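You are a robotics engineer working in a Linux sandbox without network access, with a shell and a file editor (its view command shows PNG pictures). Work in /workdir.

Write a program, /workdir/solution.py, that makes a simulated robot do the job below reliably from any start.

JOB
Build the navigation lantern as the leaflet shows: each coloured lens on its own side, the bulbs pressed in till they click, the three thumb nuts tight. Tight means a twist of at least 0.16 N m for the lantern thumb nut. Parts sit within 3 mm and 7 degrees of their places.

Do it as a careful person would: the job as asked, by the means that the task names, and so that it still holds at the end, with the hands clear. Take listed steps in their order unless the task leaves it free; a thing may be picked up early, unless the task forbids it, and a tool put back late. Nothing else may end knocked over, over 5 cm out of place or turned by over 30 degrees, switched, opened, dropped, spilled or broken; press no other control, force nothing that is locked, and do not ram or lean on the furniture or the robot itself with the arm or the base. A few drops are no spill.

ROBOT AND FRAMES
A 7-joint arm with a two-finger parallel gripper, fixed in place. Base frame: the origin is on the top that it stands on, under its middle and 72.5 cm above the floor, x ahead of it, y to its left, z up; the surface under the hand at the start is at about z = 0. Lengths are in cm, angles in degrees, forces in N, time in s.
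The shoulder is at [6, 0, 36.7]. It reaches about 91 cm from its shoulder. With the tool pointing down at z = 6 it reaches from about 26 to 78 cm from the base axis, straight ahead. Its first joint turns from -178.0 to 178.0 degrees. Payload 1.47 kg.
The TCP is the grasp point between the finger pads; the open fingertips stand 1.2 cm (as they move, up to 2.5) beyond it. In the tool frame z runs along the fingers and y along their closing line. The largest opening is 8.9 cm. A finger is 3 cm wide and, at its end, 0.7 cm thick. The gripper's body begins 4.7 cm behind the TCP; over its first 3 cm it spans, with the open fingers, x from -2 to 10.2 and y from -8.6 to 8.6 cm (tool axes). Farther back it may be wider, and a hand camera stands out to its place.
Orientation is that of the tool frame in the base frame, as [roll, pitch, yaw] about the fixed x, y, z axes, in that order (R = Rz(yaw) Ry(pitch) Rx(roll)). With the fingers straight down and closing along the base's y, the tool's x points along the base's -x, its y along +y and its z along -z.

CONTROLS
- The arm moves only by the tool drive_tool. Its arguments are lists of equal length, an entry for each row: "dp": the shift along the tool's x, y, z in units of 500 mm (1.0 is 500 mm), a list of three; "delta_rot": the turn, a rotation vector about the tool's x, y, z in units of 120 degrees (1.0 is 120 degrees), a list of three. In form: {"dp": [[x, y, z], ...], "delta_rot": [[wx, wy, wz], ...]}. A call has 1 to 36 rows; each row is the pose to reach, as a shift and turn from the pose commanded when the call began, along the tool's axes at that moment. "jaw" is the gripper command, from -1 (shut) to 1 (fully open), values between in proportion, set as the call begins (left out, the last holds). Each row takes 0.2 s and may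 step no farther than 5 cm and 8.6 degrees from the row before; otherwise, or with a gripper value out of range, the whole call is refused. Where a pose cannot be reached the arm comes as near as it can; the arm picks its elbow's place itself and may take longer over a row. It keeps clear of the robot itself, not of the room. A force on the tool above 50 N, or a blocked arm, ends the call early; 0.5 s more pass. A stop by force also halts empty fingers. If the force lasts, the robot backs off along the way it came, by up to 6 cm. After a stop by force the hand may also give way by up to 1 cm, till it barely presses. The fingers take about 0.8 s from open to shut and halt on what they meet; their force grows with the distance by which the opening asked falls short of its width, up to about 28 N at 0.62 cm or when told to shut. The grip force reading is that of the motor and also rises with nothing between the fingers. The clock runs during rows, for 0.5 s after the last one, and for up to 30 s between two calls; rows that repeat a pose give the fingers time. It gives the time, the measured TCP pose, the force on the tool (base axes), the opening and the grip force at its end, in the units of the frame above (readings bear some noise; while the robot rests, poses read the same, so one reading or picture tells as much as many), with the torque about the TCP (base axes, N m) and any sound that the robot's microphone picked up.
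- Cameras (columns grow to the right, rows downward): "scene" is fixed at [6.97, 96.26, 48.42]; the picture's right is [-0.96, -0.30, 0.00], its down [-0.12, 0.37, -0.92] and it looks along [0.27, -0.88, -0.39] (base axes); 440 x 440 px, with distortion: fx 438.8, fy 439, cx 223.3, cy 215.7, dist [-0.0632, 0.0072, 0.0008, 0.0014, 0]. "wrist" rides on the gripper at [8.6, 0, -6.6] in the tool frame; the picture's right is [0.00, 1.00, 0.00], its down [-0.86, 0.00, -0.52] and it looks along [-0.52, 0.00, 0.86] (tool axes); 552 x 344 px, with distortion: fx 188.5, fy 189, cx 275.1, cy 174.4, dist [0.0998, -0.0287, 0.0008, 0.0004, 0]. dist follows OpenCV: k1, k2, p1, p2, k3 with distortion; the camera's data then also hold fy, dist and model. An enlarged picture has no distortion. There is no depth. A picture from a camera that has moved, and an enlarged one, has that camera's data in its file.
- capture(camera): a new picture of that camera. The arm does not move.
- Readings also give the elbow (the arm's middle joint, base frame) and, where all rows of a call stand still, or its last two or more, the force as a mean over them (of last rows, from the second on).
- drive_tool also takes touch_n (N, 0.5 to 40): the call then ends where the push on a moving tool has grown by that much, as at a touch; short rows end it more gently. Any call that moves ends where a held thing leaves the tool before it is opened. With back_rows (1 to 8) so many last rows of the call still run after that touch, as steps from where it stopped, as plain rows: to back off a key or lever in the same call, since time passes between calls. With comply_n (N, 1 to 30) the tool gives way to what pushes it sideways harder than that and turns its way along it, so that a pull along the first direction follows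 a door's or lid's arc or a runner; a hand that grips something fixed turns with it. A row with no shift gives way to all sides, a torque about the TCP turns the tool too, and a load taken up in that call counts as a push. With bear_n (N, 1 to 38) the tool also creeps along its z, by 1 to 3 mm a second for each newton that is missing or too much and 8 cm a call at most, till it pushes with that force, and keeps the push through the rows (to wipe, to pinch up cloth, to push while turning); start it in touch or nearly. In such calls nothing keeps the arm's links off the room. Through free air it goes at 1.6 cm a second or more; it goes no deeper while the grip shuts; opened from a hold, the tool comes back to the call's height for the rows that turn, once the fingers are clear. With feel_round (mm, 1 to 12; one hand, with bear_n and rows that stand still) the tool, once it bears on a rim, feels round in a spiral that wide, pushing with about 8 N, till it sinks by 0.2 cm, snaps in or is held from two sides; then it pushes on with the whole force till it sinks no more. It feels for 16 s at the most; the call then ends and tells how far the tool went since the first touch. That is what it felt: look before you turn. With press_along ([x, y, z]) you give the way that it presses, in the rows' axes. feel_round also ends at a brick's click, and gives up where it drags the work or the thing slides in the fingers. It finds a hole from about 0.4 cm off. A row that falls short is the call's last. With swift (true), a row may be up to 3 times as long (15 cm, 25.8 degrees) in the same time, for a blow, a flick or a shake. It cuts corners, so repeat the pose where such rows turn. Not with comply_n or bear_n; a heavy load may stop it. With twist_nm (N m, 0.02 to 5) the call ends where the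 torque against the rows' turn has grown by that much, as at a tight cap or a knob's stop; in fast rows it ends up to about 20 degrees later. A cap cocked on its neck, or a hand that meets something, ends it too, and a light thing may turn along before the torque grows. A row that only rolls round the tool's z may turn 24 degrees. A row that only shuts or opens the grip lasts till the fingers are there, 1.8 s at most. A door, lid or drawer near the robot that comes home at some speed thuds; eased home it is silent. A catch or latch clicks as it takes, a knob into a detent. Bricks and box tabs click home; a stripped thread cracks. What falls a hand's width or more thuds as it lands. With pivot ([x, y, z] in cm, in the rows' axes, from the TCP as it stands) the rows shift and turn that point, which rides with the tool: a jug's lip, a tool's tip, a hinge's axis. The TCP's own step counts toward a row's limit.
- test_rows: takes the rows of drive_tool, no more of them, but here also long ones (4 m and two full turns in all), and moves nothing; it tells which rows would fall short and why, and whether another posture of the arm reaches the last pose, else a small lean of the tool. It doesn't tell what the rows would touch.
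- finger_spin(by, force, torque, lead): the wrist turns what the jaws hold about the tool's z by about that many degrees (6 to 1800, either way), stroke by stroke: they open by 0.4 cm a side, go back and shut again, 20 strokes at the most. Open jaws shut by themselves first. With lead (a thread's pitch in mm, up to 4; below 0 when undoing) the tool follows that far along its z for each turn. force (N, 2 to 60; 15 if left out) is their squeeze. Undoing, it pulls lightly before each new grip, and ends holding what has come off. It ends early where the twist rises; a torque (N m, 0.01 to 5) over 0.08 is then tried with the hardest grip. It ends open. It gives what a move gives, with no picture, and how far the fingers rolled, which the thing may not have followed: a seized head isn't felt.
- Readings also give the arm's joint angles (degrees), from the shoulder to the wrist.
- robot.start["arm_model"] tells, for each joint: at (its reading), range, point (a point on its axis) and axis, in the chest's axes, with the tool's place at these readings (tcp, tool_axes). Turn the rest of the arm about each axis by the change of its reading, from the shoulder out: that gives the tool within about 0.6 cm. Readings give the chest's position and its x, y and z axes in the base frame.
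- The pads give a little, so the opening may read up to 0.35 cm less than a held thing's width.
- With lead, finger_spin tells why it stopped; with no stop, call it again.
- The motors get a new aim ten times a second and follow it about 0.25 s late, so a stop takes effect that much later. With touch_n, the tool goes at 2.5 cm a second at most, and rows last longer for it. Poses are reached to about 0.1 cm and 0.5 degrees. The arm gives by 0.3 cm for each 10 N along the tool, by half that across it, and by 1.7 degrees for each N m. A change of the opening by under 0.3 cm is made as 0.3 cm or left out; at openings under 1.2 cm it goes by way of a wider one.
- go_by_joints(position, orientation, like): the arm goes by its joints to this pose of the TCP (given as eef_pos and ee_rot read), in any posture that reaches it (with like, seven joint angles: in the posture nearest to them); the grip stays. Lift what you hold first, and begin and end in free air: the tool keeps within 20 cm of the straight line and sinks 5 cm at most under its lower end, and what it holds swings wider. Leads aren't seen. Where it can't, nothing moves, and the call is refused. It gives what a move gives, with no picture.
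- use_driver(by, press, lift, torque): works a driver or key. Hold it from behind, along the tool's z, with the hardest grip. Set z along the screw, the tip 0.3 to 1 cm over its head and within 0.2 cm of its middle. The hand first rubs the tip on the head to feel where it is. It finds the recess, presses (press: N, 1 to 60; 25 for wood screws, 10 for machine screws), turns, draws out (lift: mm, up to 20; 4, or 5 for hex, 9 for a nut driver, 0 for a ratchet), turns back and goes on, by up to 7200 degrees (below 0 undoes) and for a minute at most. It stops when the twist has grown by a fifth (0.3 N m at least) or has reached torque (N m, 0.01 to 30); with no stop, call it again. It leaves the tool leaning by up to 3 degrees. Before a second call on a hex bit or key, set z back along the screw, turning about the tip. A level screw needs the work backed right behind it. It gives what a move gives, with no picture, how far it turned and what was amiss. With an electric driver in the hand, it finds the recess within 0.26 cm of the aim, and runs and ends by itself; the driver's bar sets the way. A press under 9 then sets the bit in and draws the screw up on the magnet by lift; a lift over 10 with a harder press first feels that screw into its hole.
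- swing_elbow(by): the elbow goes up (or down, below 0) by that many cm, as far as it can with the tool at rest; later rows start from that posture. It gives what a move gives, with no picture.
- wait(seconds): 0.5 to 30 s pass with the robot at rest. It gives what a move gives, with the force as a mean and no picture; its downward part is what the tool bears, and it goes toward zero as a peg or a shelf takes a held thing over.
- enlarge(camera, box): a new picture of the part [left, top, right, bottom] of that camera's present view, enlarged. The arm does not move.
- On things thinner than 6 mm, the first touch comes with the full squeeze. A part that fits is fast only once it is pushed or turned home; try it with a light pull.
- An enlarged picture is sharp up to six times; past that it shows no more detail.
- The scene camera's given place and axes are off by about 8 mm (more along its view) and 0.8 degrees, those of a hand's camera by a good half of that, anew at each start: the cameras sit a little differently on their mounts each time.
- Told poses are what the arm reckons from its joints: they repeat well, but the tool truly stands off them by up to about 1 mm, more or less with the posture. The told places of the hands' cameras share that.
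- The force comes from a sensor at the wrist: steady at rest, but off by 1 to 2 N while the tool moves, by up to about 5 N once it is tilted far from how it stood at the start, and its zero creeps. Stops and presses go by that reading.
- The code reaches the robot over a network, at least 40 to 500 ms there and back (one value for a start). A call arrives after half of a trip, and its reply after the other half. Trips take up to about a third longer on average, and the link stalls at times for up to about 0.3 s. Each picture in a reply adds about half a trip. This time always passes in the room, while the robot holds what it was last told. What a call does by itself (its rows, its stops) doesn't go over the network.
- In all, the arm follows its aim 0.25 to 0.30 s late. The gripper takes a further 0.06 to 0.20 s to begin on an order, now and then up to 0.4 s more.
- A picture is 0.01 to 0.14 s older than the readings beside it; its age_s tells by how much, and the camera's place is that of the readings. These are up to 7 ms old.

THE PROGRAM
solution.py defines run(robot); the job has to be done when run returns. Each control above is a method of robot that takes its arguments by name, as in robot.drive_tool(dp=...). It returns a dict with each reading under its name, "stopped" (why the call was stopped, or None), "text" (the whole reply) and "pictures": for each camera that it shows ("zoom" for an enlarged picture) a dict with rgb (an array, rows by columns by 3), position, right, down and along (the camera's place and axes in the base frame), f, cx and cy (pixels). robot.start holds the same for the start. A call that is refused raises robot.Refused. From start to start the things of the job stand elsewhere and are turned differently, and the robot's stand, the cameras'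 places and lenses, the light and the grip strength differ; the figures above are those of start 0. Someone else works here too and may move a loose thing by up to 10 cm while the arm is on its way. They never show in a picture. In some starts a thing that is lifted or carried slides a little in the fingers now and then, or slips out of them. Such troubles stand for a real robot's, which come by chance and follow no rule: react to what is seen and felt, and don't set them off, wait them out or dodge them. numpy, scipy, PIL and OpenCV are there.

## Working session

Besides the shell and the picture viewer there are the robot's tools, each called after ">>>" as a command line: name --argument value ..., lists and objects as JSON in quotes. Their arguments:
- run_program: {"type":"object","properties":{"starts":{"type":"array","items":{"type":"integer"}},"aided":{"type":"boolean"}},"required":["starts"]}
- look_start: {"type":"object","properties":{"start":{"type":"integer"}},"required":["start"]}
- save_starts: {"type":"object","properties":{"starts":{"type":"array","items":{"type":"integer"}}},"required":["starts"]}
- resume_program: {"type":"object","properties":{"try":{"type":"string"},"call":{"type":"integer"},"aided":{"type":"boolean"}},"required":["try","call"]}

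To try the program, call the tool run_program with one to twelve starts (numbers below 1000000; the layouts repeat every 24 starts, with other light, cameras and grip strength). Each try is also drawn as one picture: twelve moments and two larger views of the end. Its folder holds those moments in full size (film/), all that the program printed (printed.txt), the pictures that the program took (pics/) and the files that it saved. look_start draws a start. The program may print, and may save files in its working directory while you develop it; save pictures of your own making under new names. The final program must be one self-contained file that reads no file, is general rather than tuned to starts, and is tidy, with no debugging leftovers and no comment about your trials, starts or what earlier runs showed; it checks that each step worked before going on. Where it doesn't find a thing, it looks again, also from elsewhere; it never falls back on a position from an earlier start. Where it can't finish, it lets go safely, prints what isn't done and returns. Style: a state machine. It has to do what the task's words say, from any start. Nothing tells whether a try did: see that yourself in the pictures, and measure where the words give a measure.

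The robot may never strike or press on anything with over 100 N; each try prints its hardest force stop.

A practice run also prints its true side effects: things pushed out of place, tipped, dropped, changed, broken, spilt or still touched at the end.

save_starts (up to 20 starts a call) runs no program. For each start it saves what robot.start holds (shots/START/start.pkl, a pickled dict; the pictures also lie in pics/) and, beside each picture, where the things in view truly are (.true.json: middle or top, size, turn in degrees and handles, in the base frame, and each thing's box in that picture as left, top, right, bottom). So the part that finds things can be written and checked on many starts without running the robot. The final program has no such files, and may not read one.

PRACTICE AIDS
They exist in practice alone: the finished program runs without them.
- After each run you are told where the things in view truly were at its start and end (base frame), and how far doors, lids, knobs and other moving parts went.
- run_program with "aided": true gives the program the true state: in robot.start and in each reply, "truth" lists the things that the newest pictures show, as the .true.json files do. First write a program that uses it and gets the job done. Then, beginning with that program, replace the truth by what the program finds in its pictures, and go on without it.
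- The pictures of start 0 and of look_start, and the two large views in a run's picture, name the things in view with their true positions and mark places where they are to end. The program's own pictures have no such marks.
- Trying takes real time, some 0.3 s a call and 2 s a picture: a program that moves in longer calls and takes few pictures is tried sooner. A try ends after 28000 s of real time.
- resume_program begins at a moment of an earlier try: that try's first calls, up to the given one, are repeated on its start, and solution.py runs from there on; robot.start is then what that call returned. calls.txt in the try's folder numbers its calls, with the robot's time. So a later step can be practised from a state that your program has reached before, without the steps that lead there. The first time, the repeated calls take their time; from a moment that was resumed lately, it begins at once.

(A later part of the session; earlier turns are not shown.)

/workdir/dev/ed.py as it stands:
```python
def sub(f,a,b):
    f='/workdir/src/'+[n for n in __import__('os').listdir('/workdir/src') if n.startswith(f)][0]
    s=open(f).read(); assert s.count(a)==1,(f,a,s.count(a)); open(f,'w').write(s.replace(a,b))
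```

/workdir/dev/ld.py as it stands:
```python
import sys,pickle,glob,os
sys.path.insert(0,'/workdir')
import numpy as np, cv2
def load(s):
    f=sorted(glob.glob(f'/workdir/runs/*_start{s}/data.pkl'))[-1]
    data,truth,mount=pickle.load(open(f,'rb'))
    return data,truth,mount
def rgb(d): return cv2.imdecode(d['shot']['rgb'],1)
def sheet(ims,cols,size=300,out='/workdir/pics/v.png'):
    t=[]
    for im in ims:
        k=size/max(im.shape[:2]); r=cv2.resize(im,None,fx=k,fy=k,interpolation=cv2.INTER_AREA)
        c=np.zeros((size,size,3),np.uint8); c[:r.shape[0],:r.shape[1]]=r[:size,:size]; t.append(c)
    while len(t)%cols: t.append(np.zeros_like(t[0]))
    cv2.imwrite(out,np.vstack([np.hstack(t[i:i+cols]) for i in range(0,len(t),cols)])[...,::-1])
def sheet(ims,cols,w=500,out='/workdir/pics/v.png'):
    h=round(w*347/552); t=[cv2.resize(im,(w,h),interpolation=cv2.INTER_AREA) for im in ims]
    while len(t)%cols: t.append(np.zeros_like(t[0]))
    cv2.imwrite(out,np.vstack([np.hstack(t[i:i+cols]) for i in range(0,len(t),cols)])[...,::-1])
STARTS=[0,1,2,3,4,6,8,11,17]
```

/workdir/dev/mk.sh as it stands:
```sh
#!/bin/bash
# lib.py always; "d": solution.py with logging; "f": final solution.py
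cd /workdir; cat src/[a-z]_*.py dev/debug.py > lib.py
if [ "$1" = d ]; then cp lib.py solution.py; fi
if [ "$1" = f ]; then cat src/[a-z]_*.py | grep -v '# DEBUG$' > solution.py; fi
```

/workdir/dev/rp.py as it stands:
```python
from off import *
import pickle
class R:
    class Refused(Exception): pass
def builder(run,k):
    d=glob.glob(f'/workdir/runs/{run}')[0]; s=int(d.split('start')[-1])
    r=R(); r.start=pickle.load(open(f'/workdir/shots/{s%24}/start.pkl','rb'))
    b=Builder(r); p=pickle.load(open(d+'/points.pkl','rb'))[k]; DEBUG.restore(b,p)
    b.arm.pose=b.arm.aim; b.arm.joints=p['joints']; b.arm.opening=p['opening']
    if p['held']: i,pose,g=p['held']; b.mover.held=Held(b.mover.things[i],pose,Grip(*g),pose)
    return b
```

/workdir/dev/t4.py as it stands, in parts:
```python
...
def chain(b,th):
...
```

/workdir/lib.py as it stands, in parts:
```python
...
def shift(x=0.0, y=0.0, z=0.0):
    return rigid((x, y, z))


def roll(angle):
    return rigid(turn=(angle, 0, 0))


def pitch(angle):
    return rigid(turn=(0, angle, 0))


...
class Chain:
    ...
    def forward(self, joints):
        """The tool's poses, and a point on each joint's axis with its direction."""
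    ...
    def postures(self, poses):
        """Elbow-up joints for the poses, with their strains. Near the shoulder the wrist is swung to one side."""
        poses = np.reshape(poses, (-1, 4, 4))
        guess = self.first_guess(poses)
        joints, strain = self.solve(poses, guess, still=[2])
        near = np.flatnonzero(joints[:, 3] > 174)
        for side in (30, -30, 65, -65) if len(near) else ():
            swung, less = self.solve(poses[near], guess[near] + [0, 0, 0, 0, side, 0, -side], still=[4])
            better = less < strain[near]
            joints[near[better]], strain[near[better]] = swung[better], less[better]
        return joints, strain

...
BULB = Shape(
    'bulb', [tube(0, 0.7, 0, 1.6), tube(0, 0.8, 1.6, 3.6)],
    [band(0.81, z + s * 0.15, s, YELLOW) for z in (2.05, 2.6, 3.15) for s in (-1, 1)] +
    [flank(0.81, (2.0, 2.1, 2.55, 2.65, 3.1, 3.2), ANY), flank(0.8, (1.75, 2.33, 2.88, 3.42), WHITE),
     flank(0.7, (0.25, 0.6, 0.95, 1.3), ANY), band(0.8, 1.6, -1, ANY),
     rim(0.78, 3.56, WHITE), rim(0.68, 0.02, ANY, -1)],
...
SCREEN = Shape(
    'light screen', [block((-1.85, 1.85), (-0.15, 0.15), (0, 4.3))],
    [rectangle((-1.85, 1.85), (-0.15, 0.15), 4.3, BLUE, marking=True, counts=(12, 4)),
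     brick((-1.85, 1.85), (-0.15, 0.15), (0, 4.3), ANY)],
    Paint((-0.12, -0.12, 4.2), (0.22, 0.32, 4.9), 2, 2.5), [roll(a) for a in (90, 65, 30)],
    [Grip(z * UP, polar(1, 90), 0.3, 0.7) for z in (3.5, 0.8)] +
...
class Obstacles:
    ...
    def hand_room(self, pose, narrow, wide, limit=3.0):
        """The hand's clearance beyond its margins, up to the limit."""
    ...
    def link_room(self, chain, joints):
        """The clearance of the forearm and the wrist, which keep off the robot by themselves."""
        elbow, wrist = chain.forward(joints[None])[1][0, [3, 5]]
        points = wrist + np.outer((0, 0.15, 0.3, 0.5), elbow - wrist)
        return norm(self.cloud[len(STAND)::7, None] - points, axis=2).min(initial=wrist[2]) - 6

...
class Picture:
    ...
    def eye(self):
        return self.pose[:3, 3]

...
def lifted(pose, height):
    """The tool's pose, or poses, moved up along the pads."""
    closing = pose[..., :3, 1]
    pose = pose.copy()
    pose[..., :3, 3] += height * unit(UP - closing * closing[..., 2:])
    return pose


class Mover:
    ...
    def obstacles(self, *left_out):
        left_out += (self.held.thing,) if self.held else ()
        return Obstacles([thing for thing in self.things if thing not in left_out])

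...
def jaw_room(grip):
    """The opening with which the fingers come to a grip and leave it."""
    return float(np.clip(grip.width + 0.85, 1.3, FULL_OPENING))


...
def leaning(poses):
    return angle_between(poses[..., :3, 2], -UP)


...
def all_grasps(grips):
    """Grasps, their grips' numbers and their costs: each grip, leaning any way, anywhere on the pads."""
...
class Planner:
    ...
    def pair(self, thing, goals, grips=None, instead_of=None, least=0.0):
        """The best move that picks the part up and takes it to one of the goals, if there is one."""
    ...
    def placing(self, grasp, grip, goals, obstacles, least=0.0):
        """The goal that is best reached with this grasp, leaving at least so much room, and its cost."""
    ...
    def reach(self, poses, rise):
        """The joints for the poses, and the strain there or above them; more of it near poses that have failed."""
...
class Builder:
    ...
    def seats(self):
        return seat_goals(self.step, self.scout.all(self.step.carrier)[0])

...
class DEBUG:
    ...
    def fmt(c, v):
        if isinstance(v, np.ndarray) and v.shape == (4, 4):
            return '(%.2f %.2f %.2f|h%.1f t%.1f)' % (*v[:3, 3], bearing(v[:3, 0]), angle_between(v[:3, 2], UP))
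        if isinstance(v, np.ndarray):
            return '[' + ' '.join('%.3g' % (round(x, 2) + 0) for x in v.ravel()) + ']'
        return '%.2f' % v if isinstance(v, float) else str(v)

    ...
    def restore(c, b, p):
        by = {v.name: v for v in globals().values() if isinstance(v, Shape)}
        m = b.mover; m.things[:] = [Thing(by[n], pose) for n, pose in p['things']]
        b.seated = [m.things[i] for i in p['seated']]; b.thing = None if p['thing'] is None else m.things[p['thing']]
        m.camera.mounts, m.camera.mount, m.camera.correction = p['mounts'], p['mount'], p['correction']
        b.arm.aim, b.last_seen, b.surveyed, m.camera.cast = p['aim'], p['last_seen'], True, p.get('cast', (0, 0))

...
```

```bash
cd /workdir && grep -n "closed\|== CHOOSE\|== CHECK" runs/047_start135/log.txt | awk '{print $1,$2,$3,$4,$5,$6}' | tr '\n' ';' | cut -c1-3000; echo; cat dev/off.py | head -30; cat src/g_motion.py
```

```text
43:67/115 == CHOOSE 0  ;51:98/132 closed 1.59 1.60 lean 0.01;64:118/163 == CHECK 0  ;74:129/178 == CHECK 0  ;76:129/179 == CHOOSE 1  ;84:153/211 closed 1.57 1.60 lean 38.66;92:169/236 == CHOOSE 1  ;100:192/265 closed 1.57 1.60 lean 0.05;113:213/300 == CHECK 1  ;122:223/318 == CHECK 1  ;124:223/319 == CHOOSE 2  ;132:245/347 closed 1.59 1.60 lean 47.93;140:263/378 == CHOOSE 2  ;148:280/399 closed 1.59 1.60 lean 0.09;161:301/436 == CHECK 2  ;170:311/454 == CHECK 2  ;172:311/454 == CHOOSE 3  ;180:334/486 closed 0.27 0.30 lean 9.97;202:350/524 == CHOOSE 3  ;209:367/548 closed 0.32 0.30 lean 9.96;222:378/572 == CHOOSE 3  ;229:395/594 closed 0.27 0.30 lean 9.97;242:406/622 == CHOOSE 3  ;249:424/646 closed 0.27 0.30 lean 10.00;298:453/714 == CHOOSE 3  ;305:469/736 closed 0.27 0.30 lean 9.99;318:481/758 == CHOOSE 3  ;325:498/782 closed 0.32 0.30 lean 9.98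;338:510/805 == CHOOSE 3  ;345:528/828 closed 0.32 0.30 lean 9.98;358:539/852 == CHOOSE 3  ;365:557/874 closed 0.27 0.30 lean 9.96;378:568/900 == CHOOSE 3  ;385:585/921 closed 0.32 0.30 lean 10.00;398:596/945 == CHOOSE 3  ;405:613/967 closed 0.32 0.30 lean 9.96;436:634/1010 == CHOOSE 3  ;443:651/1032 closed 0.32 0.30 lean 9.99;456:663/1057 == CHOOSE 3  ;463:678/1076 closed 0.32 0.30 lean 9.98;476:690/1101 == CHOOSE 3  ;483:706/1123 closed 0.27 0.30 lean 9.98;496:717/1147 == CHOOSE 3  ;503:733/1168 closed 0.32 0.30 lean 10.03;533:762/1227 == CHECK 3  ;537:767/1235 == CHOOSE 4  ;544:809/1301 closed 3.67 3.70 lean 30.00;575:836/1362 == CHOOSE 4  ;582:877/1426 closed 3.67 3.70 lean 30.01;595:891/1458 == CHOOSE 4  ;602:931/1524 closed 3.67 3.70 lean 30.00;633:954/1573 == CHOOSE 4  ;641:996/1637 closed 3.67 3.70 lean 30.01;654:1008/1662 == CHOOSE 4  ;661:1050/1725 closed 3.67 3.70 lean 30.00;692:1074/1778 == CHOOSE 4  ;699:1116/1848 closed 3.67 3.70 lean 30.01;748:1151/1935 == CHOOSE 4  ;755:1194/2013 closed 3.67 3.70 lean 30.00;923:1304/2254 == CHOOSE 4  ;931:1347/2327 closed 3.67 3.70 lean 30.01;944:1359/2360 == CHOOSE 4  ;952:1399/2423 closed 3.67 3.70 lean 30.03;983:1423/2479 == CHOOSE 4  ;990:1462/2547 closed 3.67 3.70 lean 30.01;1021:1485/2599 == CHOOSE 4  ;1028:1525/2661 closed 3.67 3.70 lean 30.00;1041:1537/2685 == CHOOSE 4  ;1049:1579/2747 closed 3.67 3.70 lean 30.01;1080:1602/2797 == CHOOSE 4  ;1087:1644/2863 closed 3.67 3.70 lean 30.02;1100:1656/2889 == CHOOSE 4  ;1107:1698/2954 closed 3.67 3.70 lean 29.99;1138:1721/3001 == CHOOSE 4  ;1146:1763/3066 closed 3.67 3.70 lean 29.99;1159:1775/3093 == CHOOSE 4  ;1166:1816/3158 closed 3.67 3.70 lean 30.02;1197:1839/3208 == CHOOSE 4  ;1205:1879/3280 closed 3.67 3.70 lean 30.00;1355:1978/3487 == CHOOSE 4  ;1363:2018/3547 closed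 3.67 3.70 lean 30.00;1394:2042/3596 == CHOOSE 4  ;1402:2082/3659 closed 3.67 3.70 lean 29.98;1570:2187/3902 == CHOOSE 4  ;1578:2221/3955 closed 3.67 3.70 lean 30.02;1627:2254/4034 == CHOOSE 4  ;1634:2296/4105 closed 3.67 3.70 lean 30.00;1665:2318/4158 == CHOOSE 4  ;1672:2360/4236 closed 3.67 3.70 lean 30.03;1685:2372/4263 == CHOOSE 4  ;

import sys; sys.path.insert(0,'/workdir/dev')
from ld import *
from lib import *
import time
np.set_printoptions(suppress=True,linewidth=200,precision=3)
class Cam: cast=np.zeros(3)
def pictures(s):
    data,truth,mount=load(s)
    cam=Cam(); cam.correction=np.eye(4)
    M=np.mean([inv(d['tool'])@told_pose(d['shot']) for d in data],0); cam.mount=rigid(M[:3,3],turn_of(M))
    out=[]
    for d in data:
        shot=dict(d['shot'],rgb=rgb(d)); p=Picture(shot,cam,told_pose(shot)@inv(cam.mount),d['opening']); p.rgb=shot['rgb']; p.tag=d['tag']; out.append(p)
    f=f'/workdir/dev/cal{s}.pkl'
    if os.path.exists(f): cam.correction,cam.base=pickle.load(open(f,'rb'))
    return cam,out,truth
def draw(pic,items,k=1,crop=None):
    im=cv2.resize(pic.rgb,None,fx=k,fy=k,interpolation=cv2.INTER_CUBIC) if k!=1 else pic.rgb.copy()
    for shape,pose in items:
        for p in outline(shape.edges,pose,pic).pixels:
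            x,y=np.round((p+0.5)*k-0.5).astype(int); im[max(y,0):y+1+(k>1),max(x,0):x+1+(k>1)]=(255,0,255)
    return im
def tri(*obs):
    A=np.zeros((3,3));b=np.zeros(3)
    for p,px in obs:
        d=unit(p.pose[:3,:3]@np.r_[(np.array(px)-p.centre)/p.f,1]); M=np.eye(3)-np.outer(d,d); A+=M; b+=M@p.eye
    return np.linalg.solve(A,b)
def ortho(p,frame,xs,ys,k):
    X,Y=np.meshgrid(np.arange(*xs,1/k),np.arange(*ys,1/k)); px=p.project(apply(frame,np.stack([X,Y,0*X],-1)))[0].astype(np.float32)
    return cv2.remap(p.rgb,px,None,cv2.INTER_CUBIC)


# --------------------------------------------------------------------------------------------------------- motion

# What is held: the thing, its pose in the tool frame as last seen, the grip, and that pose as it was taken.
Held = namedtuple('Held', 'thing pose grip taken')


def lifted(pose, height):
    """The tool's pose, or poses, moved up along the pads."""
    closing = pose[..., :3, 1]
    pose = pose.copy()
    pose[..., :3, 3] += height * unit(UP - closing * closing[..., 2:])
    return pose


class Mover:
    """Moves the hand through free air, clear of the known things."""

    def __init__(self, arm, camera, things):
        self.arm, self.chain, self.camera, self.things = arm, arm.chain, camera, things
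        self.held = None

    def obstacles(self, *left_out):
        left_out += (self.held.thing,) if self.held else ()
        return Obstacles([thing for thing in self.things if thing not in left_out])

    def room(self, obstacles, pose, joints):
        """The clearance of the arm, the hand and what it holds."""
        room = min(obstacles.hand_room(pose, self.arm.opening, self.arm.opening),
                   obstacles.link_room(self.chain, joints))
        if self.held and room > 0:
            room = min(room, obstacles.distance(apply(pose @ self.held.pose, self.held.thing.shape.cloud[::3])).min())
        return room

    def climb(self, rungs, height, obstacles):
        """Adds postures to these that lead up to that height: straight up, as far as reach and room allow."""
        pose = self.chain.forward(rungs[-1][None])[0][0]
        while pose[2, 3] < height - 0.5:
            outward = unit((pose[:3, 3] - 20 * pose[:3, 2] - self.chain.shoulder) * [1, 1, 0])
            steps = min(height - pose[2, 3], 4.0) * UP + np.outer((0, 1, -1, 2.2, -2.2, 5, -5), outward)
            options, strain = self.chain.solve([rigid(step) @ pose for step in steps], rungs[-1])
            least = min(self.room(obstacles, pose, rungs[-1]) - 0.1, 0.6)
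            for step, joints in zip(steps[np.isfinite(strain)], options[np.isfinite(strain)]):
                if all(self.room(obstacles, rigid(share * step) @ pose, joints) > least for share in (0.5, 1)):
                    pose = rigid(step) @ pose
                    rungs.append(joints)
                    break
            else:
                return

    def sweep(self, start, end):
        """Joints at an even number of short steps along the straight way between two postures."""
        poses = self.chain.forward(np.linspace(start, end, 13))[0]
        distance, angle = 12 * np.max([gap(*pair) for pair in zip(poses, poses[1:])], 0)
        return np.linspace(start, end, 2 * math.ceil(max(distance / 4.2, angle / 7) - 0.02) + 1)

    def clear_way(self, start, end, obstacles):
        """The lowest way between two postures that leaves room, less of it only near its ends.

        It is given as the postures that lead up from the start, and those that lead down to the end.
        """
        ends = self.chain.forward(np.array([start, end]))[0]
        rooms = np.array([self.room(obstacles, *at) for at in zip(ends, (start, end))])
        lowest = 0 if gap(*ends)[0] < 5 else np.clip(ends[1, 2, 3], 14, 22)
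        up, down = [start], [end]
        for height in [lowest] + [height for height in (18, 22, 26, 30, 37, 44) if height > lowest]:
            self.climb(up, height, obstacles)
            self.climb(down, height, obstacles)
            joints = self.sweep(up[-1], down[-1])
            poses = self.chain.forward(joints)[0]
            needed = (rooms - 0.15 + 0.1 * norm(poses[:, None, :3, 3] - ends[:, :3, 3], axis=2)).min(1)
            if all(self.room(obstacles, *at) > min(room, 1.5) for *at, room in zip(poses, joints, needed)):
                return up, down[::-1]
        raise Setback('no clear way for the arm')

    def back_out(self, obstacles):
        """Takes the hand straight up out of a tight place."""
        poses = [lifted(self.arm.aim, height) for height in range(0, 17, 2)]
        rooms = np.array([self.room(obstacles, pose, self.arm.joints) for pose in poses])
        free = np.argmax(rooms >= min(rooms.max() - 0.2, 2.5))
        if free:
            self.arm.drive([poses[free]], step=2)

    def travel(self, goal):
        """Goes to a pose in free air; by way of a perch if the arm has wound itself up."""
        if not self.follow_way(goal) or abs(self.arm.joints[2]) > 110:
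            self.unwind()
            if not self.follow_way(goal):
                raise Setback('the arm could not follow its way')

    def follow_way(self, goal):
        """Takes the lowest clear way to the goal, and tells if the arm got there."""
        obstacles = self.obstacles()
        if gap(self.arm.aim, goal)[0] > 3:
            self.back_out(obstacles)
        start, end = self.chain.postures([self.arm.aim, goal])[0]
        start[6] += 360 * round((self.arm.joints[6] - start[6]) / 360)
        up, down = self.clear_way(start, end, obstacles)
        return (self.trace(up[1:]) and self.cross(up[-1], down[0], obstacles)
                and obstacles.link_room(self.chain, self.posture(goal)) > 0 and self.trace(down[1:-1], goal))

    def posture(self, pose):
        """The joints that the arm would have in that pose, with its elbow as it is."""
        return self.chain.solve(pose, self.arm.joints)[0][0]

    def trace(self, postures, *last):
        """Takes the tool through its poses in these postures, the robot placing the elbow; tells if it got there."""
        poses = list(self.chain.forward(np.reshape(postures, (-1, 7)))[0])
        poses += [pose for pose in last if poses or max(gap(self.arm.aim, pose)) > 0.02]
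        arrived = self.arm.drive(poses)
        if not arrived and 'out of reach' not in self.arm.text:
            raise Setback('the arm was stopped on its way')
        return arrived

    def cross(self, start, end, obstacles):
        """Sweeps to another posture: if it is far, by the joints where it can, lest the robot turn its wrist over."""
        if abs(end - start).max() > 20 and self.swing(end, obstacles):
            return True
        way = self.sweep(start, end)[::2]
        passed = np.argmin([sum(gap(self.arm.aim, pose)) for pose in self.chain.forward(way)[0]])
        if not self.trace(way[passed + 1:]):
            return self.swing(end, obstacles)
        elbows = self.chain.forward(np.array([self.arm.joints, end]))[1][:, 3]
        if norm(elbows[0] - elbows[1]) > 8 or abs(self.arm.joints - end)[4:].max() > 60:
            DEBUG.say('travel', self.arm.joints.round(), end.round())  # DEBUG
            self.swing(end, obstacles)
        return True

    def swing(self, end, obstacles):
        """Goes to a posture by the joints, if there is room for that and the robot will."""
        joints = self.sweep(self.posture(self.arm.aim), end)
        clear = all(self.room(obstacles, *at) > 0.8 for at in zip(self.chain.forward(joints)[0], joints))
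        done = clear and self.arm.sweep(joints)
        DEBUG.say('swing', clear, done, int(np.ptp(joints, axis=0).max()), 'off', int(abs(self.arm.joints - end).max()), end.round())  # DEBUG
        return done

    def perch(self, azimuth):
        """A pose high over the table, from which the camera sees far."""
        return rigid(self.chain.shoulder * [1, 1, 0] + polar(42, azimuth, 45)) @ spin(azimuth) @ DOWN @ pitch(30)

    def unwind(self):
        """Takes the arm up to a perch, and into its usual posture there."""
        self.arm.drive([shift(z=max(0.0, 36 - self.arm.aim[2, 3])) @ self.arm.aim])
        pose = self.perch(bearing(self.arm.aim[:3, 3] - self.chain.shoulder))
        self.arm.settle(pose, self.arm.joints)
        self.arm.sweep(self.sweep(self.posture(self.arm.aim), self.chain.postures(pose)[0][0]))
        DEBUG.say('unwound', self.arm.joints.round())  # DEBUG

    def look_from(self, point, distance=26.0, slant=15.0, sight=(20, 0), unlike=(), ignoring=()):
        """Takes the camera to where it sees the point, about so far from the vertical, and not as from unlike.

        The sight tells how far the line of sight is off the tool's axis: toward the fingers, and sideways.
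        """
        back = apply(roll(sight[1]) @ pitch(-sight[0]), -UP)
        options = []
        for heading, lean, reach in itertools.product(range(0, 360, 15), range(-30, 60, 10), (1, 1.25)):
            turn = spin(heading) @ DOWN @ pitch(lean)
            toward = apply(turn, back)
            if all(angle_between(toward, eye - point) > 30 for eye in unlike):
                eye = point + reach * distance * toward
                options.append((rigid(eye - apply(turn, self.camera.mount[:3, 3])) @ turn,
                                abs(angle_between(toward, UP) - slant) / 25 + 3 * (reach - 1), eye))
        joints, strain = self.chain.postures([pose for pose, _, _ in options])
        costs = strain + [cost for _, cost, _ in options] + abs(joints - self.arm.joints).max(1) / 100
        obstacles, screens = self.obstacles(), self.obstacles(*ignoring)
        spots = point + 0.8 * np.vstack([np.eye(3), -np.eye(3)[:2]])
        lowest, best = np.inf, None
        for i in np.argsort(costs):
            if costs[i] >= lowest:
                break
            cost = costs[i] + 4 * screens.hides(spots, options[i][2]).mean()
            if cost < lowest and self.room(obstacles, options[i][0], joints[i]) > 2:
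                lowest, best = cost, options[i][0]
        if best is None:
            raise Setback('no place to look from')
        self.travel(best)
```

```bash
cd /workdir && sed -n 533,602p runs/047_start135/log.txt | cut -c1-170 | grep -v "sight\|in hand\|>" ; cat > dev/t135.py <<'E'
import sys; sys.path.insert(0,'/workdir/dev')
from rp import *
def builder2(run,k):
    d=glob.glob(f'/workdir/runs/{run}')[0]; s=int(d.split('start')[-1])
    r=R(); r.start=pickle.load(open(f'/workdir/shots/{s}/start.pkl','rb'))
    b=Builder(r); p=pickle.load(open(d+'/points.pkl','rb'))[k]; DEBUG.restore(b,p)
    b.arm.pose=b.arm.aim; b.arm.joints=p['joints']; b.arm.opening=p['opening']
    return b
if __name__=='__main__':
    DEBUG.quiet=True
    b=builder2('047_start135',6)
    for t in b.mover.things: print(t.shape.name,DEBUG.fmt(t.pose))
    thing=b.thing; goals=b.seats(); P=b.planner
    t0=time.time(); m=P.pair(thing,goals); print(time.time()-t0)
    print(m and (DEBUG.fmt(m.goal),m.grip.width,DEBUG.fmt(m.goal@m.grasp),leaning(m.goal@m.grasp)))
    if m:
        obs=b.mover.obstacles(thing)
        for d in [np.eye(4),shift(y=0.05),shift(y=-0.05),shift(x=0.05),pitch(0.3),pitch(-0.3),roll(0.3),roll(-0.3)]:
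            g=m.grasp@d; end=m.goal@g
            j,s=P.reach(end[None],goals.rise)
            print(leaning(end).round(2),j.round(1),s,[round(obs.hand_room(lifted(end,h),m.grip.width,jaw_room(m.grip),0.4),2) for h in (0,0.7,1.5,3,6,9,12)],obs.link_room(P.chain,j[0]),P.placing(g,m.grip,goals,obs,-0.25)[0])
E
python3 dev/t135.py
```

```text
762/1227 == CHECK 3
762/1228 #194 check light screen (37.37 -5.00 3.41|h177.5 t0.0) 0.00 [0 0 0] 0.00
767/1233 swing True True 32 off 0 [-26 -4 0 140 18 58 37]
767/1235 #195 inspect light screen (37.30 -5.02 3.43|h177.4 t0.1) 0.86 [0.28 0.64 0.86]
767/1235 == CHOOSE 4
767/1235 checkpoint 19
770/1238 swing True True 36 off 0 [-63 -16 0 158 0 38 12]
773/1240 swing True True 57 off 3 [-55 -9 0 151 -12 44 -46]
773/1242 #196 inspect light screen (19.97 -28.34 0.81|h-90.6 t0.3) 0.92 [0.92 0.92]
773/1269 == PICK 4
805/1296 #197 last look light screen (19.93 -28.36 0.89|h-90.5 t0.1) 0.62 [-0.03 -0.02 -0.01]
809/1301 closed 3.67 3.70 lean 30.00
810/1304 == CARRY 4
815/1313 == SEAT 4
818/1320 lower to 2.00 with 4 at 1.99 [-0.2 0.2 -0.5]
820/1324 lower to 1.70 with 4 at 1.72 [-0.3 0.2 -0.3]
821/1327 lower to 0.50 with 3 at 1.20 [-0.6 0.4 0]
822/1329 == SEAT 4
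824/1333 lower to 2.00 with 4 at 2.00 [-0.7 0.4 -0.2]
825/1338 lower to 1.70 with 4 at 1.70 [-0.7 0 -0.6]
827/1341 lower to 0.50 with 3 at 1.23 [-0.7 0.1 0.3]
828/1342 == SEAT 4
829/1346 lower to 2.00 with 4 at 1.99 [-1 -0.1 -0.4]
831/1350 lower to 1.70 with 4 at 1.71 [-0.8 0 -0.7]
832/1353 lower to 0.50 with 3 at 0.52 [-0.6 -0.2 0]
834/1356 lower to -0.15 with 3 at 0.04 [-0.8 0.5 0]
836/1362 == CHOOSE 4
836/1362 checkpoint 20
840/1365 swing True True 28 off 11 [-69 -3 0 144 0 39 -9]
841/1367 swing True True 23 off 1 [-57 14 0 123 -15 59 -32]
841/1369 #211 inspect light screen (19.95 -36.30 0.90|h-90.4 t0.0) 0.83 [0.83 0.83]
841/1396 == PICK 4
873/1421 #212 last look light screen (19.94 -36.35 0.89|h-90.5 t0.1) 0.61 [-0.01 -0.06 -0.01]
877/1426 closed 3.67 3.70 lean 30.01
879/1430 == CARRY 4
880/1434 == SEAT 4
883/1441 lower to 2.00 with 4 at 2.00 [-0.3 0 -0.2]
886/1446 lower to 1.70 with 4 at 1.69 [-0.9 0 -0.2]
887/1449 lower to 0.50 with 3 at 0.52 [-0.8 0.3 -0.3]
888/1452 lower to -0.15 with 3 at 0.04 [-0.7 0.3 -0.2]
891/1458 == CHOOSE 4
891/1458 checkpoint 21
894/1461 swing True True 28 off 11 [-69 -3 0 144 0 39 -9]
896/1463 swing True True 23 off 1 [-57 14 0 123 -15 59 -32]
896/1465 #218 inspect light screen (19.91 -36.35 0.86|h-90.8 t0.1) 0.84 [0.84 0.84]
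896/1492 == PICK 4
927/1519 #219 last look light screen (19.89 -36.35 0.89|h-90.8 t0.0) 0.62 [-0.01 0 -0.01]
931/1524 closed 3.67 3.70 lean 30.00
leaflet (48.01 -5.38 -0.11|h1.0 t0.0)
lantern base (34.61 -4.88 0.01|h-2.5 t0.0)
parts board (31.36 -28.88 -0.07|h-0.0 t0.0)
lens board (30.13 20.74 -0.03|h-4.3 t0.0)
brush (59.32 -41.31 -0.26|h-96.9 t0.0)
lantern top (35.25 30.41 1.34|h162.2 t1.4)
red port lens (14.01 14.96 0.68|h-4.8 t0.0)
green starboard lens (15.06 28.41 0.72|h-4.1 t0.0)
round anchor lens (39.44 9.21 0.81|h176.5 t0.0)
white stern lens (20.22 14.13 0.74|h-2.9 t10.3)
middle deck (38.14 -23.12 1.50|h179.9 t0.0)
bulb (36.20 -2.69 3.46|h27.6 t0.0)
bulb (26.32 -15.31 1.59|h-116.5 t85.7)
bulb (31.73 -4.80 3.46|h-62.5 t0.0)
bulb (36.08 -7.36 3.46|h-167.7 t0.0)
thumb nut (39.11 -41.23 0.77|h0.0 t0.0)
thumb nut (45.89 -40.11 0.23|h-1.2 t21.1)
thumb nut (36.25 -32.51 0.96|h160.4 t10.5)
light screen (20.36 -36.37 0.83|h89.9 t0.0)
light screen (20.43 -28.41 0.27|h-89.8 t3.8)
light screen (20.59 -20.62 0.87|h91.4 t4.3)
2.717360496520996
('(37.37 -5.00 3.41|h177.5 t0.0)', 0.3, '(37.50 -5.01 9.18|h-2.5 t170.0)', np.float64(10.000000000649905))
10.0 [[  1.5   7.2   0.  163.7  46.5  -1.  -42.5]] [0.222] [np.float64(0.02), np.float64(0.06), np.float64(0.23), np.float64(0.23), np.float64(0.23), 0.4, 0.4] 12.123954738304022 3.1632378472108487
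10.0 [[  1.5   7.2   0.  163.6  47.2  -1.  -43.3]] [0.226] [np.float64(0.07), np.float64(0.1), np.float64(0.21), np.float64(0.21), np.float64(0.22), 0.4, 0.4] 12.114804689448949 3.0419226971257043
10.0 [[  1.4   7.1   0.  163.8  45.3  -1.1 -41.4]] [0.217] [np.float64(-0.03), np.float64(0.03), np.float64(0.21), np.float64(0.21), np.float64(0.22), 0.4, 0.4] 12.13749032675036 3.2826212533053796
10.0 [[  1.6   7.2   0.  163.5  47.   -1.  -43. ]] [0.225] [np.float64(0.02), np.float64(0.09), np.float64(0.19), np.float64(0.19), np.float64(0.19), 0.4, 0.4] 12.110531023727333 3.165559236356086
10.3 [[-17.6   7.2   0.  166.  -30.4  -4.3  15.5]] [inf] [np.float64(0.02), np.float64(0.06), np.float64(0.22), np.float64(0.22), np.float64(0.23), 0.4, 0.4] 12.49082165896058 inf
9.7 [[  0.8   7.    0.  163.9  43.2  -0.8 -40. ]] [0.208] [np.float64(0.02), np.float64(0.06), np.float64(0.24), np.float64(0.24), np.float64(0.24), 0.4, 0.4] 12.14692974635668 3.148694025515665
10.0 [[  1.9   7.3   0.  163.1  50.4  -0.6 -46.1]] [0.241] [np.float64(0.01), np.float64(0.06), np.float64(0.23), np.float64(0.23), np.float64(0.23), 0.4, 0.4] 12.121497431009928 3.2114937559273256
10.0 [[-13.2   6.5   0.  166.8 -14.7  -3.6   4.2]] [inf] [np.float64(0.03), np.float64(0.07), np.float64(0.23), np.float64(0.23), np.float64(0.23), 0.4, 0.4] 12.917291823786769 inf
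```

```bash
cd /workdir && cat > dev/t135b.py <<'E'
from t135 import *
DEBUG.quiet=True
b=builder2('047_start135',20)
for t in b.mover.things:
    if t.shape in (SCREEN,BULB): print(t.shape.name,DEBUG.fmt(t.pose))
thing=b.thing; goals=b.seats(); P=b.planner
obs=b.mover.obstacles(thing)
print(b.arm.chain.low,b.arm.chain.high)
grasps,numbers,costs=all_grasps(SCREEN.grips)
rows=[]
for g,n,c in zip(grasps,numbers,costs):
    grip=SCREEN.grips[n]
    for goal in goals.poses:
        end=goal@g
        if leaning(end)<goals.lean:
            room=min(obs.hand_room(lifted(end,h),grip.width,jaw_room(grip),0.4) for h in (0,0.7,1.5,3,4.5,6,7.5,9))
            if room>-0.1:
                j,s=P.chain.postures(np.array([end,lifted(end,goals.rise)]))
                rows.append((round(room,2),n,round(c,2),round(float(leaning(end)),1),j.round(0).tolist(),s.round(2).tolist()))
rows.sort(reverse=True)
for r in rows[:25]: print(r)
print(len(rows))
E
cd dev && python3 t135b.py
```

```text
bulb (36.20 -2.69 3.46|h27.6 t0.0)
bulb (26.32 -15.31 1.59|h-116.5 t85.7)
bulb (31.73 -4.80 3.46|h-62.5 t0.0)
bulb (36.08 -7.36 3.46|h-167.7 t0.0)
light screen (37.37 -5.00 3.41|h177.5 t0.0)
light screen (19.90 -36.34 0.86|h-90.7 t0.0)
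light screen (20.59 -20.62 0.87|h91.4 t4.3)
[-169.  -62. -169.   12. -169.  -89. -171.] [169.  103.  169.  180.5 169.  172.  171. ]
(np.float64(-0.01), np.int64(1), np.float64(1.56), 10.0, [[-6.0, 3.0, 0.0, 163.0, 26.0, 21.0, 39.0], [-10.0, -26.0, 0.0, 159.0, 11.0, 52.0, 52.0]], [0.16, 0.16])
(np.float64(-0.01), np.int64(1), np.float64(1.56), 10.0, [[-6.0, 3.0, 0.0, 163.0, 26.0, 21.0, 39.0], [-10.0, -26.0, 0.0, 159.0, 11.0, 52.0, 52.0]], [0.16, 0.16])
(np.float64(-0.01), np.int64(1), np.float64(1.56), 10.0, [[-6.0, 3.0, 0.0, 163.0, 26.0, 21.0, -141.0], [-10.0, -26.0, 0.0, 159.0, 11.0, 52.0, -127.0]], [0.42, 0.35])
(np.float64(-0.01), np.int64(1), np.float64(1.56), 10.0, [[-6.0, 3.0, 0.0, 163.0, 26.0, 21.0, -141.0], [-10.0, -26.0, 0.0, 159.0, 11.0, 52.0, -127.0]], [0.42, 0.35])
(np.float64(-0.01), np.int64(1), np.float64(0.86), 10.0, [[-6.0, 3.0, 0.0, 163.0, 27.0, 20.0, 39.0], [-10.0, -25.0, 0.0, 159.0, 11.0, 51.0, 52.0]], [0.16, 0.16])
(np.float64(-0.01), np.int64(1), np.float64(0.86), 10.0, [[-6.0, 3.0, 0.0, 163.0, 27.0, 20.0, 39.0], [-10.0, -25.0, 0.0, 159.0, 11.0, 51.0, 52.0]], [0.16, 0.16])
(np.float64(-0.01), np.int64(1), np.float64(0.86), 10.0, [[-6.0, 3.0, 0.0, 163.0, 27.0, 20.0, -141.0], [-10.0, -25.0, 0.0, 159.0, 11.0, 51.0, -128.0]], [0.42, 0.35])
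(np.float64(-0.01), np.int64(1), np.float64(0.86), 10.0, [[-6.0, 3.0, 0.0, 163.0, 27.0, 20.0, -141.0], [-10.0, -25.0, 0.0, 159.0, 11.0, 51.0, -128.0]], [0.42, 0.35])
(np.float64(-0.01), np.int64(1), np.float64(0.26), 10.0, [[-6.0, 4.0, 0.0, 163.0, 27.0, 20.0, 38.0], [-10.0, -25.0, 0.0, 160.0, 11.0, 51.0, 52.0]], [0.16, 0.16])
(np.float64(-0.01), np.int64(1), np.float64(0.26), 10.0, [[-6.0, 4.0, 0.0, 163.0, 27.0, 20.0, 38.0], [-10.0, -25.0, 0.0, 160.0, 11.0, 51.0, 52.0]], [0.16, 0.16])
(np.float64(-0.01), np.int64(1), np.float64(0.26), 10.0, [[-6.0, 4.0, 0.0, 163.0, 27.0, 20.0, -142.0], [-10.0, -25.0, 0.0, 160.0, 11.0, 51.0, -128.0]], [0.42, 0.35])
(np.float64(-0.01), np.int64(1), np.float64(0.26), 10.0, [[-6.0, 4.0, 0.0, 163.0, 27.0, 20.0, -142.0], [-10.0, -25.0, 0.0, 160.0, 11.0, 51.0, -128.0]], [0.42, 0.35])
(np.float64(-0.01), np.int64(0), np.float64(1.56), 10.0, [[-6.0, 3.0, 0.0, 163.0, 26.0, 21.0, 39.0], [-10.0, -26.0, 0.0, 159.0, 11.0, 52.0, 52.0]], [0.16, 0.16])
(np.float64(-0.01), np.int64(0), np.float64(1.56), 10.0, [[-6.0, 3.0, 0.0, 163.0, 26.0, 21.0, 39.0], [-10.0, -26.0, 0.0, 159.0, 11.0, 52.0, 52.0]], [0.16, 0.16])
(np.float64(-0.01), np.int64(0), np.float64(1.56), 10.0, [[-6.0, 3.0, 0.0, 163.0, 26.0, 21.0, -141.0], [-10.0, -26.0, 0.0, 159.0, 11.0, 52.0, -127.0]], [0.42, 0.35])
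(np.float64(-0.01), np.int64(0), np.float64(1.56), 10.0, [[-6.0, 3.0, 0.0, 163.0, 26.0, 21.0, -141.0], [-10.0, -26.0, 0.0, 159.0, 11.0, 52.0, -127.0]], [0.42, 0.35])
(np.float64(-0.01), np.int64(0), np.float64(0.86), 10.0, [[-6.0, 3.0, 0.0, 163.0, 27.0, 20.0, 39.0], [-10.0, -25.0, 0.0, 159.0, 11.0, 51.0, 52.0]], [0.16, 0.16])
(np.float64(-0.01), np.int64(0), np.float64(0.86), 10.0, [[-6.0, 3.0, 0.0, 163.0, 27.0, 20.0, 39.0], [-10.0, -25.0, 0.0, 159.0, 11.0, 51.0, 52.0]], [0.16, 0.16])
(np.float64(-0.01), np.int64(0), np.float64(0.86), 10.0, [[-6.0, 3.0, 0.0, 163.0, 27.0, 20.0, -141.0], [-10.0, -25.0, 0.0, 159.0, 11.0, 51.0, -128.0]], [0.42, 0.35])
(np.float64(-0.01), np.int64(0), np.float64(0.86), 10.0, [[-6.0, 3.0, 0.0, 163.0, 27.0, 20.0, -141.0], [-10.0, -25.0, 0.0, 159.0, 11.0, 51.0, -128.0]], [0.42, 0.35])
(np.float64(-0.01), np.int64(0), np.float64(0.26), 10.0, [[-6.0, 4.0, 0.0, 163.0, 27.0, 20.0, 38.0], [-10.0, -25.0, 0.0, 160.0, 11.0, 51.0, 52.0]], [0.16, 0.16])
(np.float64(-0.01), np.int64(0), np.float64(0.26), 10.0, [[-6.0, 4.0, 0.0, 163.0, 27.0, 20.0, 38.0], [-10.0, -25.0, 0.0, 160.0, 11.0, 51.0, 52.0]], [0.16, 0.16])
(np.float64(-0.01), np.int64(0), np.float64(0.26), 10.0, [[-6.0, 4.0, 0.0, 163.0, 27.0, 20.0, -142.0], [-10.0, -25.0, 0.0, 160.0, 11.0, 51.0, -128.0]], [0.42, 0.35])
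(np.float64(-0.01), np.int64(0), np.float64(0.26), 10.0, [[-6.0, 4.0, 0.0, 163.0, 27.0, 20.0, -142.0], [-10.0, -25.0, 0.0, 160.0, 11.0, 51.0, -128.0]], [0.42, 0.35])
(np.float64(-0.05), np.int64(1), np.float64(1.83), 0.0, [[-7.0, 2.0, 0.0, 167.0, -0.0, 12.0, 63.0], [-7.0, -29.0, 0.0, 162.0, 0.0, 46.0, 63.0]], [0.16, 0.16])
68
```

```bash
cd /workdir && cat dev/ed.py && cat > dev/e64.py <<'E'
from ed import *
sub('b_','''        """Elbow-up joints for the poses, with their strains. Near the shoulder the wrist is swung to one side."""''',
'''        """Elbow-up joints for the poses, with their strains.

        Near the shoulder, and where the hand is in line with the forearm, the elbow is swung to one side.
        """''')
sub('b_','''        near = np.flatnonzero(joints[:, 3] > 174)
''','''        near = np.flatnonzero((joints[:, 3] > 174) | np.isinf(strain) & (abs(joints[:, 5]) < 15))
''')
E
cat > dev/t_ik.py <<'E'
from t135 import *
b=builder2('047_start135',6); c=b.arm.chain
rng=np.random.default_rng(0); n=4000
J=np.zeros((n,7)); J[:,0]=rng.uniform(-90,90,n); J[:,1]=rng.uniform(-20,60,n); J[:,3]=rng.uniform(90,172,n); J[:,4]=rng.uniform(-80,80,n); J[:,5]=rng.uniform(-25,25,n); J[:,6]=rng.uniform(-80,80,n)
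P=c.forward(J)[0]; ok=(leaning(P)<50)&(P[:,2,3]>2)&(P[:,2,3]<35)
t=time.time(); j,s=c.postures(P[ok]); print(ok.sum(),'failed',np.isinf(s).sum(),time.time()-t, 'max j3',abs(j[np.isfinite(s),2]).max())
print(np.c_[J[ok][np.isinf(s)].round(),j[np.isinf(s)].round()][:12])
E
cd dev && python3 t_ik.py && python3 e64.py && ./mk.sh && python3 t_ik.py && python3 t135.py | tail -8 | cut -c1-70
```

```text
def sub(f,a,b):
    f='/workdir/src/'+[n for n in __import__('os').listdir('/workdir/src') if n.startswith(f)][0]
    s=open(f).read(); assert s.count(a)==1,(f,a,s.count(a)); open(f,'w').write(s.replace(a,b))
1637 failed 45 0.19599533081054688 max j3 5.320290189553329
[[ -14.   40.    0.   96.  -51.   -3.  -25.   -5.   39.    0.  100.   25.   -7.  -96.]
 [  70.   44.    0.  111.  -56.   -2.   19.   81.   44.    0.  115.   28.   -6.  -55.]
 [  41.   27.    0.  149.  -59.    2.  -29.   60.   27.    0.  153.   37.   -4. -106.]
 [  83.   12.    0.  157.   70.  -18.   34.   53.    6.    0.  152. -102.    7.  177.]
 [  79.   32.    0.  108.  -60.   -4.   78.   91.   32.    0.  113.   33.   -8.   -6.]
 [  57.   26.    0.  126.  -75.   -1.   57.   74.   26.    0.  131.   52.   -9.  -55.]
 [  13.    3.    0.  137.  -40.   -7.  -75.   18.    3.    0.  140.   -7.   -8. -104.]
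 [ -68.  -10.    0.  154.  -68.  -21.  -23.  -40.  -13.    0.  145.  113.   -1.  177.]
 [ -21.   45.    0.  112.  -68.    0.  -51.   -7.   46.    0.  117.   42.   -7. -148.]
 [ -83.   21.    0.  153.  -68.    2.   17.  -59.   21.    0.  157.   46.   -5.  -74.]
 [   9.   26.    0.  125.  -55.  -23.  -23.   26.   21.    0.  116.  114.    8. -177.]
 [  46.  -16.    0.  159.  -70.  -15.  -13.   78.  -18.    0.  158.   72.   -9. -130.]]
1637 failed 1 0.24158620834350586 max j3 27.77454477803733
[[-37.   1.   0. 149. -51.  -6. -25. -27.  -0.   0. 153.   1.  -8. -69.]]
10.0 [[-23.4   8.4   5.5 165.2 -30.   -3.7  14.6]] [0.125] [np.float64
10.0 [[-23.6   8.4   5.6 165.2 -30.   -3.7  14.5]] [0.125] [np.float64
10.0 [[-23.1   8.4   5.3 165.2 -30.   -3.7  14.7]] [0.125] [np.float64
10.0 [[-23.6   8.4   5.7 165.1 -30.   -3.7  14.6]] [0.126] [np.float64
10.3 [[-21.7   8.4   3.7 165.4 -30.   -4.4  14.6]] [0.121] [np.float64
9.7 [[-24.9   8.4   7.  165.  -30.   -3.1  14.6]] [0.129] [np.float64(
10.0 [[-26.2   8.5   8.  165.2 -30.   -3.6  14.2]] [0.131] [np.float64
10.0 [[-16.9   8.3   0.  165.6 -27.8  -4.3  13.6]] [0.104] [np.float64
```

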